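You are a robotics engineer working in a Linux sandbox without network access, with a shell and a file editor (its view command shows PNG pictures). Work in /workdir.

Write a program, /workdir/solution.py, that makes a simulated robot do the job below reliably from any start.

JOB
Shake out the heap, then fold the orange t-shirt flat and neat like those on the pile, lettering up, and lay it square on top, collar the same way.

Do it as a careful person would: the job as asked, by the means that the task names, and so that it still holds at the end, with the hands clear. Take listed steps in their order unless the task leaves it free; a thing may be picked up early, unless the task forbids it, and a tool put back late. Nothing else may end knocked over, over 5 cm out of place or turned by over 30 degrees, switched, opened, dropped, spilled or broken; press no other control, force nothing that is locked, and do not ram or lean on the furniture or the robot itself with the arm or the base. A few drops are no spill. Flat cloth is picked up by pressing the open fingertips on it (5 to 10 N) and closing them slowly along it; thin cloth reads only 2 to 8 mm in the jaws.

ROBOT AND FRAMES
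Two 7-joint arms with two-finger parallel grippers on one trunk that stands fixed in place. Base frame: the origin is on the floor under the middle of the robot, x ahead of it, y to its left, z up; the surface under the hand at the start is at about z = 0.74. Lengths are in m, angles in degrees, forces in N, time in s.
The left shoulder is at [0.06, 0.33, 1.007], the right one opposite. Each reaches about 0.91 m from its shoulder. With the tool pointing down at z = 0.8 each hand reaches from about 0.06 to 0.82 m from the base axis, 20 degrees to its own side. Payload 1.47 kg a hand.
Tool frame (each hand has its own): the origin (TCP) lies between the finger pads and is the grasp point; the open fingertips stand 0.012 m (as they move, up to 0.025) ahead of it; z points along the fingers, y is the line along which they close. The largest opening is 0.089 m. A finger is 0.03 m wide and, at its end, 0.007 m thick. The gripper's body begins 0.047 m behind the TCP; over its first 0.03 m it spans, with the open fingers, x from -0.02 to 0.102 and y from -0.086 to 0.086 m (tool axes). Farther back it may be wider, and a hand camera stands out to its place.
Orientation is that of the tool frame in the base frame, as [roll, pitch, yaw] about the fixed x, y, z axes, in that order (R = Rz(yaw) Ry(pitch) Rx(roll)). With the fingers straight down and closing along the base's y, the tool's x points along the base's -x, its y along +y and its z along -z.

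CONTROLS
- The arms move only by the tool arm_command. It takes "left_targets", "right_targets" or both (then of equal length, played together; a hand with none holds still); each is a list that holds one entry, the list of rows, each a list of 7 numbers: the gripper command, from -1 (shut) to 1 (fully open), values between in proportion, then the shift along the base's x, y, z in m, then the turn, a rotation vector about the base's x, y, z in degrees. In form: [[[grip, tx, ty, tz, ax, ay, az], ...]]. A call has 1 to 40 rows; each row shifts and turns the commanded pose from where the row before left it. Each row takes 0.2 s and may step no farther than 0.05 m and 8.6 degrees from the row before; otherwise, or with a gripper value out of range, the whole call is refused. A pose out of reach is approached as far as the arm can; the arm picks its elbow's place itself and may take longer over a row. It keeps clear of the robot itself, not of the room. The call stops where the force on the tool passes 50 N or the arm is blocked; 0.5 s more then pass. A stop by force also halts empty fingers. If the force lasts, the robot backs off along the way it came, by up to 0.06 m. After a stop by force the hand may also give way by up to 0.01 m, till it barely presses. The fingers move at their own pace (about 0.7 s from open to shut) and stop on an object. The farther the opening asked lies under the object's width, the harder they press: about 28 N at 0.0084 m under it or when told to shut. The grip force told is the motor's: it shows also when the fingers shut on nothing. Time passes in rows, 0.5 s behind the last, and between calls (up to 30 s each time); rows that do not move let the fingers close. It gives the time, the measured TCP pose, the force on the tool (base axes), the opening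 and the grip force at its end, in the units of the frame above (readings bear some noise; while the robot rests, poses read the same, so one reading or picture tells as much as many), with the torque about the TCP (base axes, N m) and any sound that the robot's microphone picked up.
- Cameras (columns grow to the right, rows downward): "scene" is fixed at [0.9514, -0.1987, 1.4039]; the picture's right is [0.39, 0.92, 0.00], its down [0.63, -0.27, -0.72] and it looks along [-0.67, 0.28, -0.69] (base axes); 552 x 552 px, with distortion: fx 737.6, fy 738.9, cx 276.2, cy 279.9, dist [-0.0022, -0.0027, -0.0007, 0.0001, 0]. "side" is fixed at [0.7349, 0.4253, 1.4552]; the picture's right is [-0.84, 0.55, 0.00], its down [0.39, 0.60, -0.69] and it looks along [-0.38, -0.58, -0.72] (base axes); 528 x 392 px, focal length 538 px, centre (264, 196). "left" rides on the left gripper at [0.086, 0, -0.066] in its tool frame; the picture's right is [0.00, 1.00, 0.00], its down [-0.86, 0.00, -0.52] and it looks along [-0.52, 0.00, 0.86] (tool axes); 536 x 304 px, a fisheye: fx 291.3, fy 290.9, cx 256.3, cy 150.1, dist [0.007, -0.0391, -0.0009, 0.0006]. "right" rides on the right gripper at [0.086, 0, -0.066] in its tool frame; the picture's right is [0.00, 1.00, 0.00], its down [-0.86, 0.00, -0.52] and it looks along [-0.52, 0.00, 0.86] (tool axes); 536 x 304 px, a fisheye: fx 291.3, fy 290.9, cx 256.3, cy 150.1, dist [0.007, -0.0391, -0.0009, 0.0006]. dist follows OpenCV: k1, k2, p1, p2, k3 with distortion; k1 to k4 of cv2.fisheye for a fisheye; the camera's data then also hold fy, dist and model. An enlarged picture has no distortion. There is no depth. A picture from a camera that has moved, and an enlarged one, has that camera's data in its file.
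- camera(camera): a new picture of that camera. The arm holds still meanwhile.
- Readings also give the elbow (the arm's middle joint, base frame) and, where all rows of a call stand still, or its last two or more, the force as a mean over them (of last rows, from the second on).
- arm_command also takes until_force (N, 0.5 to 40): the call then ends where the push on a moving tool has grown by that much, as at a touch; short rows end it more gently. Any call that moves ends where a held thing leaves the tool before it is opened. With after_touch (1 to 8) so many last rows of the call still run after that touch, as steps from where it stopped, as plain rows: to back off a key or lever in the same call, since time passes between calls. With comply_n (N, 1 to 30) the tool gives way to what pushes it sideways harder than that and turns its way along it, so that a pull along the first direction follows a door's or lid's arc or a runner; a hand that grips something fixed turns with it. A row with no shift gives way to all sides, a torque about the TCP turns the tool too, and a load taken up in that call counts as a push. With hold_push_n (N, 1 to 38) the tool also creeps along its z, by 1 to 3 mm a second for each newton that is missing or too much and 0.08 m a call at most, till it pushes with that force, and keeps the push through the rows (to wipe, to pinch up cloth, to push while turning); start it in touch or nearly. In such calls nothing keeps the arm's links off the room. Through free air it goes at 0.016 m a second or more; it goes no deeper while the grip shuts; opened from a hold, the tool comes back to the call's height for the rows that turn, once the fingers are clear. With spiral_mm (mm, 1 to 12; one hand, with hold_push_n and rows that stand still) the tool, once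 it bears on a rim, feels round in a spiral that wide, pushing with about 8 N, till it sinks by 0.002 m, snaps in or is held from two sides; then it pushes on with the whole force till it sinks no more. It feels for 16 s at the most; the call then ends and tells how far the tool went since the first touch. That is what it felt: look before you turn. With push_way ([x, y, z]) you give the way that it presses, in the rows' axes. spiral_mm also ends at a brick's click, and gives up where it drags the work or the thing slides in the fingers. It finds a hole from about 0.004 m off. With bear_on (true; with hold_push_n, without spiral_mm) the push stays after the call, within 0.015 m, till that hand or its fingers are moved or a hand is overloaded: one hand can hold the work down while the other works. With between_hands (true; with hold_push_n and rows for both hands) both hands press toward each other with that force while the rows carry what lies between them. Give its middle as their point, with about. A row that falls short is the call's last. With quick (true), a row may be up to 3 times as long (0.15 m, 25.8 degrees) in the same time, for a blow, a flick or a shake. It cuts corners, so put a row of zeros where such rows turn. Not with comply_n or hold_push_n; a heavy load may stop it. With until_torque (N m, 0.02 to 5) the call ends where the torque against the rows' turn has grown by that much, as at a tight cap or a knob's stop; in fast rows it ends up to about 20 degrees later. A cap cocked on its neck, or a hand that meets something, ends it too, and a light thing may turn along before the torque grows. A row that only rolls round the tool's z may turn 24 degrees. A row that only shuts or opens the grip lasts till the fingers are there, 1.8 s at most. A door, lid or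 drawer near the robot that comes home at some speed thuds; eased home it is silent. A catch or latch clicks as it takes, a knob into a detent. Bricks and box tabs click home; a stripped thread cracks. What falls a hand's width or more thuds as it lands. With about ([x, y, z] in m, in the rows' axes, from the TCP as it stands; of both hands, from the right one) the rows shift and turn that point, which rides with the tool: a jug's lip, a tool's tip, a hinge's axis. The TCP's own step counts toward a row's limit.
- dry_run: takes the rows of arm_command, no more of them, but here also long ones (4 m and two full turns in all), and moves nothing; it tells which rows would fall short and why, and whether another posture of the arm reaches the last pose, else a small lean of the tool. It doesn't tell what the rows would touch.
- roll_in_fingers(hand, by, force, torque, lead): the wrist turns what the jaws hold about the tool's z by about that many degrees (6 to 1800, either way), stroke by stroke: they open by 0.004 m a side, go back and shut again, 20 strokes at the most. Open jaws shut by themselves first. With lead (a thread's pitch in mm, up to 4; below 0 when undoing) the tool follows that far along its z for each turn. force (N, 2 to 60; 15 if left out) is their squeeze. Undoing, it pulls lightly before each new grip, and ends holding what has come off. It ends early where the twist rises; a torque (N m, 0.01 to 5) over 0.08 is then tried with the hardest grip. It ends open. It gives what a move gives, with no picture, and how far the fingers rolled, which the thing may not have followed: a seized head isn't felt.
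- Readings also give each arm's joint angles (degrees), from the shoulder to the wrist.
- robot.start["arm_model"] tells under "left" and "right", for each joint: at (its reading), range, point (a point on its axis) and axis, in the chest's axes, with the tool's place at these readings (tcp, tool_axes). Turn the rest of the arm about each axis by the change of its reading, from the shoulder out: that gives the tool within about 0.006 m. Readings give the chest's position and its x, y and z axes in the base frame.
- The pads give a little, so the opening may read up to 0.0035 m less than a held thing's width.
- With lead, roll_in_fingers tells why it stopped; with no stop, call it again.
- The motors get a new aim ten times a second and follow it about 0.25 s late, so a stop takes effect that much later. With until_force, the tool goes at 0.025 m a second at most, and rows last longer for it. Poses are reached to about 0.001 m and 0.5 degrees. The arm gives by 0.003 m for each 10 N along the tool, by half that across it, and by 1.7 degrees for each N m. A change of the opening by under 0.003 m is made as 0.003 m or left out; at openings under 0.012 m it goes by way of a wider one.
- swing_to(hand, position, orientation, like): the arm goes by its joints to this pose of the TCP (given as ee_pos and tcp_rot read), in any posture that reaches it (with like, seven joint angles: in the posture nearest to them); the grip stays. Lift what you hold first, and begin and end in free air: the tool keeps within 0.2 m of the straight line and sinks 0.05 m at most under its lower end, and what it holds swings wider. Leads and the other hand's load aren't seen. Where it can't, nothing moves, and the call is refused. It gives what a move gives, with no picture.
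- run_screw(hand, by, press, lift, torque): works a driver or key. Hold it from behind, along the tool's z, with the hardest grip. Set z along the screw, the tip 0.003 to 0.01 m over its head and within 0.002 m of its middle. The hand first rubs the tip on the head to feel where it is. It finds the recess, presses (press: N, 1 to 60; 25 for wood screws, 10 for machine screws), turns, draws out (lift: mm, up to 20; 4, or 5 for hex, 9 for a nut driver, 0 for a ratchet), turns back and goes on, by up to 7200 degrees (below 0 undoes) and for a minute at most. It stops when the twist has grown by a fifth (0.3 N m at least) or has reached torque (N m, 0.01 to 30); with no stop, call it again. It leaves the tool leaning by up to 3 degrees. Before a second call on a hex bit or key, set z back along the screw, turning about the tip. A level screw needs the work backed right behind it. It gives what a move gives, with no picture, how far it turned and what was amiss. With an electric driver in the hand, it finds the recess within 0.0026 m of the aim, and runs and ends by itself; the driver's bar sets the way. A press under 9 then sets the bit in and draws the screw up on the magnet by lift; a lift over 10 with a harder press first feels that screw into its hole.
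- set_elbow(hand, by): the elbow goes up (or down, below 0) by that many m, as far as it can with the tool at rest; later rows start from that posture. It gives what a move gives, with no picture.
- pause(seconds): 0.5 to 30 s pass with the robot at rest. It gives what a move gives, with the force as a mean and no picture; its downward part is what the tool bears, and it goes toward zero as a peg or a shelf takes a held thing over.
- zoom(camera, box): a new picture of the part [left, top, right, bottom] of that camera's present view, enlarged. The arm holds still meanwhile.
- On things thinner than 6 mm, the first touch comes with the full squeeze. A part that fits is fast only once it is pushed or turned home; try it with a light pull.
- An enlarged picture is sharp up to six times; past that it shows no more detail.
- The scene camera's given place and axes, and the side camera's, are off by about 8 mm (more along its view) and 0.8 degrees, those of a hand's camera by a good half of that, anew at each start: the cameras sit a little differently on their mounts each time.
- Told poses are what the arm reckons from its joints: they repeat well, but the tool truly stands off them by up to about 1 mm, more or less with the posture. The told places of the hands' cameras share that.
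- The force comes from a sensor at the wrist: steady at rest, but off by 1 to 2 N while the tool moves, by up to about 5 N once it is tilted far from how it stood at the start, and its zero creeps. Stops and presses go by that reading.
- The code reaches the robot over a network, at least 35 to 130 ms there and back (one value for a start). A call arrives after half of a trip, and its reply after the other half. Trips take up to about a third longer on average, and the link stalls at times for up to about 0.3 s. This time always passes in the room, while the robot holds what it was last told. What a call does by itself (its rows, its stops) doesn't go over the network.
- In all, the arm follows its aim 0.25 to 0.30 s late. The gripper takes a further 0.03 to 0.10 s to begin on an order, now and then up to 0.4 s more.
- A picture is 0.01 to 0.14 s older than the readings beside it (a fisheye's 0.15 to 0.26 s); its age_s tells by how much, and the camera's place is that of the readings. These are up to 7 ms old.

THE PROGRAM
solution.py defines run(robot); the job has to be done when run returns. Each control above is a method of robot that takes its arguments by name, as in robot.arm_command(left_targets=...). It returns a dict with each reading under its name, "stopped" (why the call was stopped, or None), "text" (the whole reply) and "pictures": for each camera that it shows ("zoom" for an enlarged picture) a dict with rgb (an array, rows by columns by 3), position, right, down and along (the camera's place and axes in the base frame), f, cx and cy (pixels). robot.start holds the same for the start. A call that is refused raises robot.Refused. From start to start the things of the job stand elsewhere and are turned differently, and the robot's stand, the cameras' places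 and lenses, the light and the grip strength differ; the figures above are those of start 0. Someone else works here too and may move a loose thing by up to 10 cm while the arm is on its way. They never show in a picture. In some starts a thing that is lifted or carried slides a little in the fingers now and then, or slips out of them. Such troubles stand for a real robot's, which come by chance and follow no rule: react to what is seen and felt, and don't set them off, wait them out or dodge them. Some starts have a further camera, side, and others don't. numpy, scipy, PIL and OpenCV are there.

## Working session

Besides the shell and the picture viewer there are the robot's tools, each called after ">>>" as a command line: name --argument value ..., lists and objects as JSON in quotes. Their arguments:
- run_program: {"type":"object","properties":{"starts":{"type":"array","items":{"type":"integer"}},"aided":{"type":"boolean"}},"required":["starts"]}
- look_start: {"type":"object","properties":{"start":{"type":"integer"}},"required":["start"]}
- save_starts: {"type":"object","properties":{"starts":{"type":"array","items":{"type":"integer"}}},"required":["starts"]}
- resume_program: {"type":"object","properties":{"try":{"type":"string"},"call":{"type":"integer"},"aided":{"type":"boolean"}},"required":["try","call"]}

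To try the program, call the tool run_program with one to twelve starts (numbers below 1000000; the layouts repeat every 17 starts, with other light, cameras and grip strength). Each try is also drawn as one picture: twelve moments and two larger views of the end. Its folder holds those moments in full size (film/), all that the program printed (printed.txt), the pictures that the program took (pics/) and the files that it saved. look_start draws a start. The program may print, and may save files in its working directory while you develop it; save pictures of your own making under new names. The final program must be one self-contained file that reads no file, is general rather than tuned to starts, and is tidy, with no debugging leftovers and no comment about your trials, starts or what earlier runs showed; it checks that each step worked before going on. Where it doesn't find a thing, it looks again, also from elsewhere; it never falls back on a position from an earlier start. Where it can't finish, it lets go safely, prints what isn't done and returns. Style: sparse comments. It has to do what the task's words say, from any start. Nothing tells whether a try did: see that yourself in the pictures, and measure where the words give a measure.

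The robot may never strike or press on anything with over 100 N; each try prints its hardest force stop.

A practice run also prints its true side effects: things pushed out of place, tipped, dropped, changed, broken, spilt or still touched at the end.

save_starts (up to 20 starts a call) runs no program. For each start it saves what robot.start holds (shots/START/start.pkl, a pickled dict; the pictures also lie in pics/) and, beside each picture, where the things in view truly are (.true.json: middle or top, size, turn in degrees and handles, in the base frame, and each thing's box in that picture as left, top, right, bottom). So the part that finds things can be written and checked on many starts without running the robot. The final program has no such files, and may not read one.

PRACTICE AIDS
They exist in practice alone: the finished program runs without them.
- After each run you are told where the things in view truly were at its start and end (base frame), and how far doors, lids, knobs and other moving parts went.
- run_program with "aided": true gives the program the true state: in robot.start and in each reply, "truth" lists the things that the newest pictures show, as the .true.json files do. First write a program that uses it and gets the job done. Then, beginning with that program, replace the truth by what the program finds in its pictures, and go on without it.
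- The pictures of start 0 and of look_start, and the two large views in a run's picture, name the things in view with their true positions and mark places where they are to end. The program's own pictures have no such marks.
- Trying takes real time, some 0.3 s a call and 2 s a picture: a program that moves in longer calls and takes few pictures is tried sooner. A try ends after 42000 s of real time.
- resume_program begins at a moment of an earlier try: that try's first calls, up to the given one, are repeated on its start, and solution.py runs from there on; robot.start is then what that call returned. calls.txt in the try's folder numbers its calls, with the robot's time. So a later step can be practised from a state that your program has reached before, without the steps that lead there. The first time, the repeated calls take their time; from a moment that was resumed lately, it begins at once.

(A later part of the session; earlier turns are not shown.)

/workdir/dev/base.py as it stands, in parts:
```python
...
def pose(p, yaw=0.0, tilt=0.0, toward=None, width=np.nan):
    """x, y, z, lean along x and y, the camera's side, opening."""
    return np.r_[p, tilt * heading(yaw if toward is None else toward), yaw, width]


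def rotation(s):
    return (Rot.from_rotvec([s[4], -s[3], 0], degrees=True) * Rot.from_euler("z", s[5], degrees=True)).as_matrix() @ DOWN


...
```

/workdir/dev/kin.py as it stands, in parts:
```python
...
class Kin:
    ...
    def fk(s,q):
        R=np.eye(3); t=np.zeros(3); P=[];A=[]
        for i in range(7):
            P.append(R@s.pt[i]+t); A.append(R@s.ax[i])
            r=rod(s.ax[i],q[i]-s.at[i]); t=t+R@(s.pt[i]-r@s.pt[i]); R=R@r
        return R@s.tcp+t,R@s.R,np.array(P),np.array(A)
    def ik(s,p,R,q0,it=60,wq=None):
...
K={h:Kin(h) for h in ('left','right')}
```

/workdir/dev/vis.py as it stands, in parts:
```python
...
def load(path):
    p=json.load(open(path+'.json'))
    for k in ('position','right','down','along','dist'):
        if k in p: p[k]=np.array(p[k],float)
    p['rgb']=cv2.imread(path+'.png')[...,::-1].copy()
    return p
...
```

View /workdir/v/t.png

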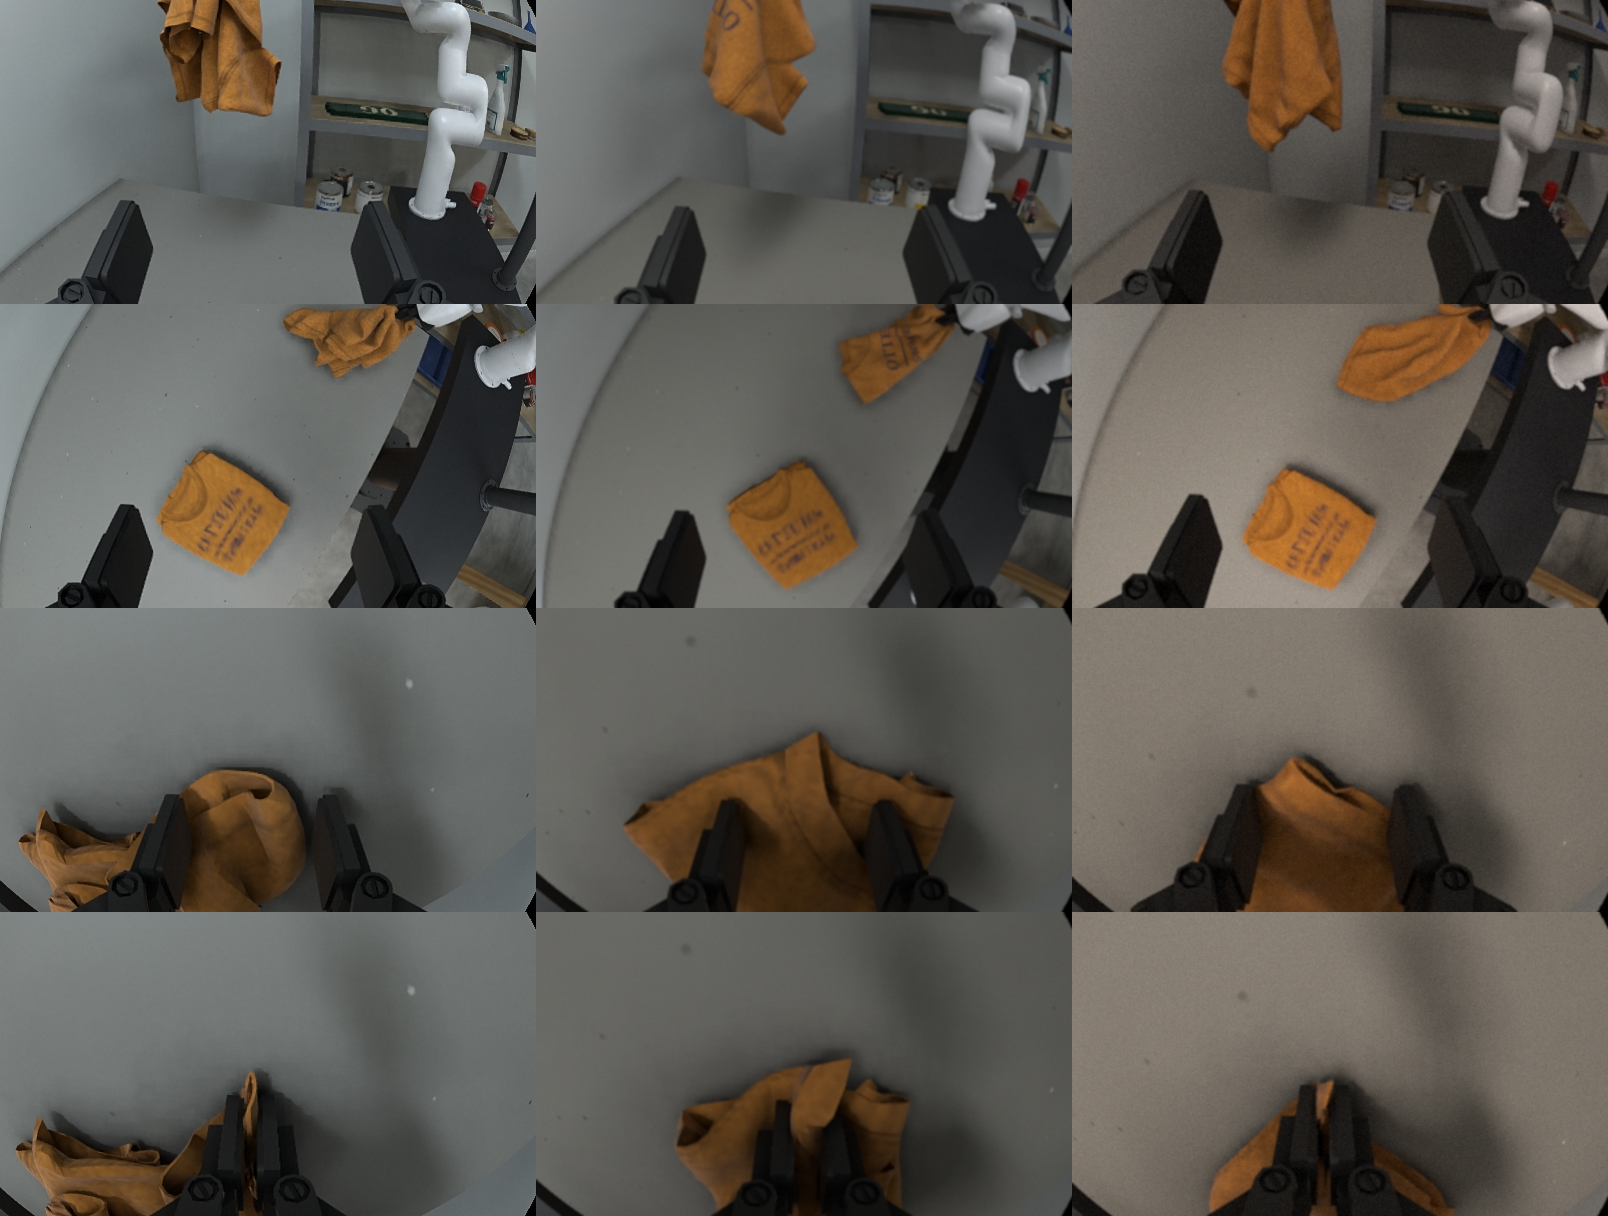

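View /workdir/v/t2.png

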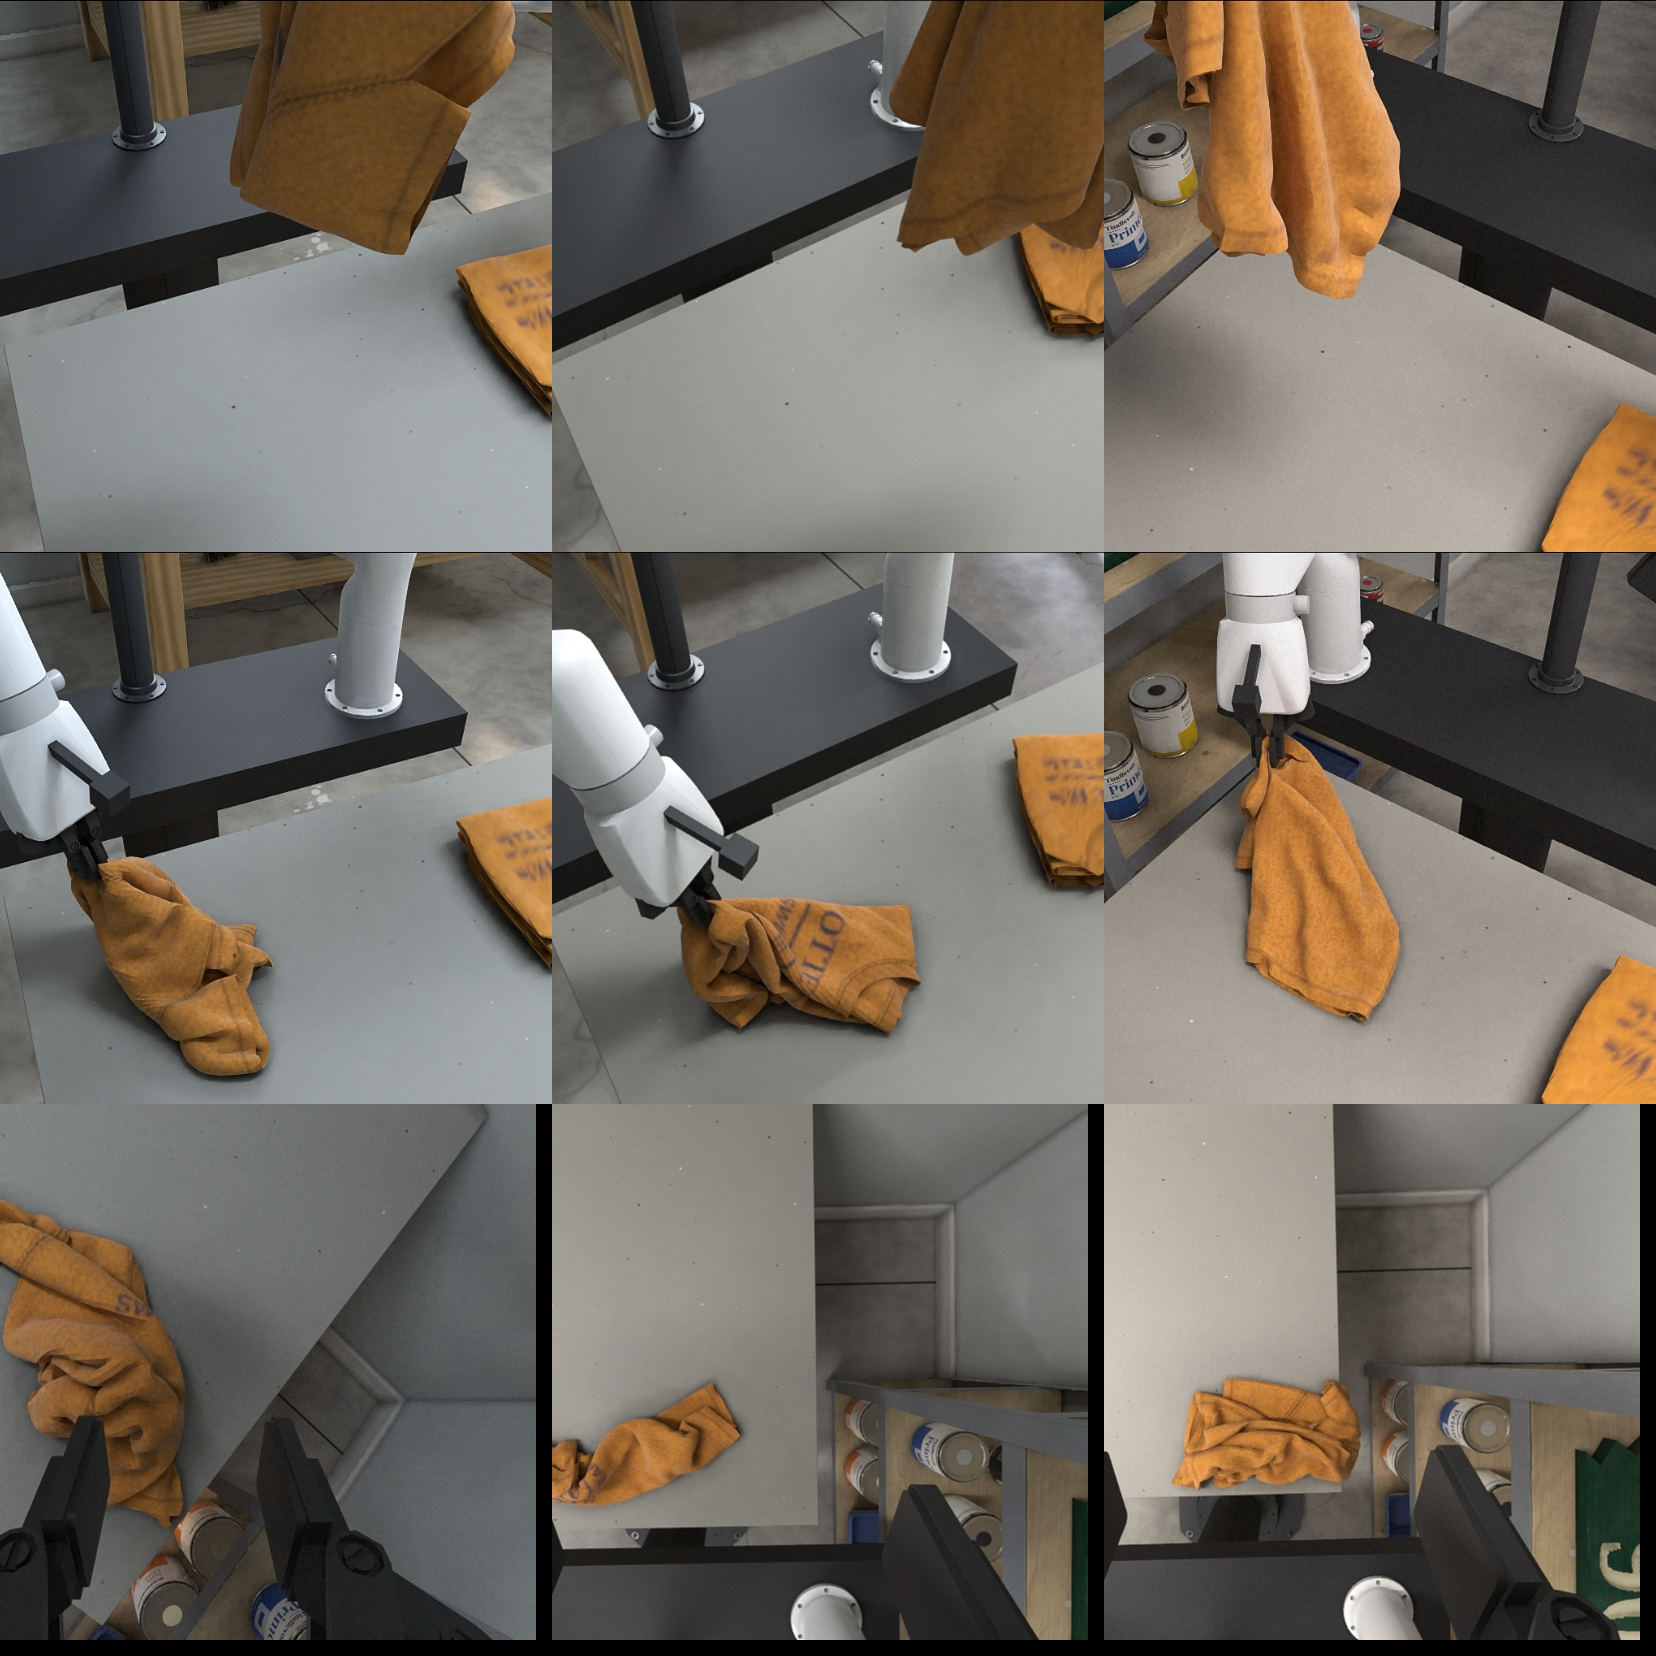

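```bash
cd /workdir; python3 - <<'E'
import sys; sys.path.insert(0,'dev')
from kin import *
from base import pose, rotation
np.set_printoptions(precision=3,suppress=True,linewidth=200)
k=K['right']
def lat(q):
    x,R,P,A=k.fk(q); return (P[3]-0.12*A[3])[1]
def track(q,s0,s1,n=12):
    m=[]
    for t in np.linspace(0,1,n)[1:]:
        s=s0+(s1-s0)*t; q,e=k.ik(s[:3],rotation(s),q); m.append(lat(q))
    return q,np.array(m)
for i in range(17):
    S=pickle.load(open(f'shots/{i}/start.pkl','rb')); q0=np.radians(S['right_joint angles']); p=np.array(S['right_ee_pos'])
    s0=pose(p,180,0,width=0); 
    q1,m=track(q0,s0,pose([0.52,-0.12,p[2]],150,0,width=0))
    # direct joint swing
    s=pose([0.50,-0.10,1.25],0,25,width=0)
    qg,e=k.ik(s[:3],rotation(s),np.radians([100,25,-75,80,20,85,10]))
    m2=np.array([lat(q0+(qg-q0)*t) for t in np.linspace(0,1,12)])
    print(i,'%.3f'%lat(q0),'rows',m[[0,1,2,5,10]],'swing',m2[[1,2,3,5,8,11]])
print(np.degrees(qg),k.fk(qg)[2][3])
E
```

```text
0 -0.482 rows [-0.474 -0.466 -0.457 -0.429 -0.376] swing [-0.47  -0.457 -0.443 -0.417 -0.38  -0.359]
1 -0.459 rows [-0.454 -0.448 -0.442 -0.425 -0.396] swing [-0.452 -0.443 -0.432 -0.408 -0.373 -0.359]
2 -0.462 rows [-0.457 -0.45  -0.444 -0.426 -0.396] swing [-0.455 -0.446 -0.435 -0.41  -0.374 -0.359]
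3 -0.459 rows [-0.454 -0.449 -0.444 -0.431 -0.407] swing [-0.466 -0.466 -0.459 -0.434 -0.383 -0.359]
4 -0.460 rows [-0.455 -0.45  -0.445 -0.431 -0.407] swing [-0.467 -0.467 -0.461 -0.435 -0.384 -0.359]
5 -0.467 rows [-0.461 -0.455 -0.449 -0.43  -0.399] swing [-0.466 -0.46  -0.45  -0.423 -0.38  -0.359]
6 -0.522 rows [-0.512 -0.502 -0.491 -0.453 -0.37 ] swing [-0.507 -0.491 -0.475 -0.44  -0.392 -0.359]
7 -0.527 rows [-0.516 -0.505 -0.494 -0.457 -0.391] swing [-0.516 -0.502 -0.486 -0.45  -0.394 -0.359]
8 -0.544 rows [-0.533 -0.523 -0.511 -0.47  -0.37 ] swing [-0.528 -0.511 -0.493 -0.455 -0.399 -0.359]
9 -0.537 rows [-0.527 -0.516 -0.504 -0.462 -0.365] swing [-0.522 -0.505 -0.488 -0.45  -0.396 -0.359]
10 -0.464 rows [-0.458 -0.453 -0.448 -0.433 -0.408] swing [-0.472 -0.473 -0.467 -0.441 -0.387 -0.359]
11 -0.525 rows [-0.514 -0.503 -0.492 -0.456 -0.391] swing [-0.515 -0.501 -0.485 -0.449 -0.393 -0.359]
12 -0.469 rows [-0.462 -0.456 -0.449 -0.429 -0.396] swing [-0.462 -0.452 -0.44  -0.414 -0.376 -0.359]
13 -0.469 rows [-0.463 -0.456 -0.45  -0.431 -0.4  ] swing [-0.466 -0.459 -0.448 -0.421 -0.378 -0.359]
14 -0.528 rows [-0.517 -0.506 -0.494 -0.454 -0.38 ] swing [-0.514 -0.499 -0.482 -0.445 -0.393 -0.359]
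15 -0.469 rows [-0.462 -0.456 -0.45  -0.433 -0.407] swing [-0.48  -0.482 -0.478 -0.451 -0.393 -0.359]
16 -0.468 rows [-0.461 -0.455 -0.449 -0.433 -0.407] swing [-0.483 -0.488 -0.485 -0.459 -0.397 -0.359]
[ 136.813   19.409 -120.584   86.262    9.144   79.581   18.585] [ 0.038 -0.248  1.292]
```

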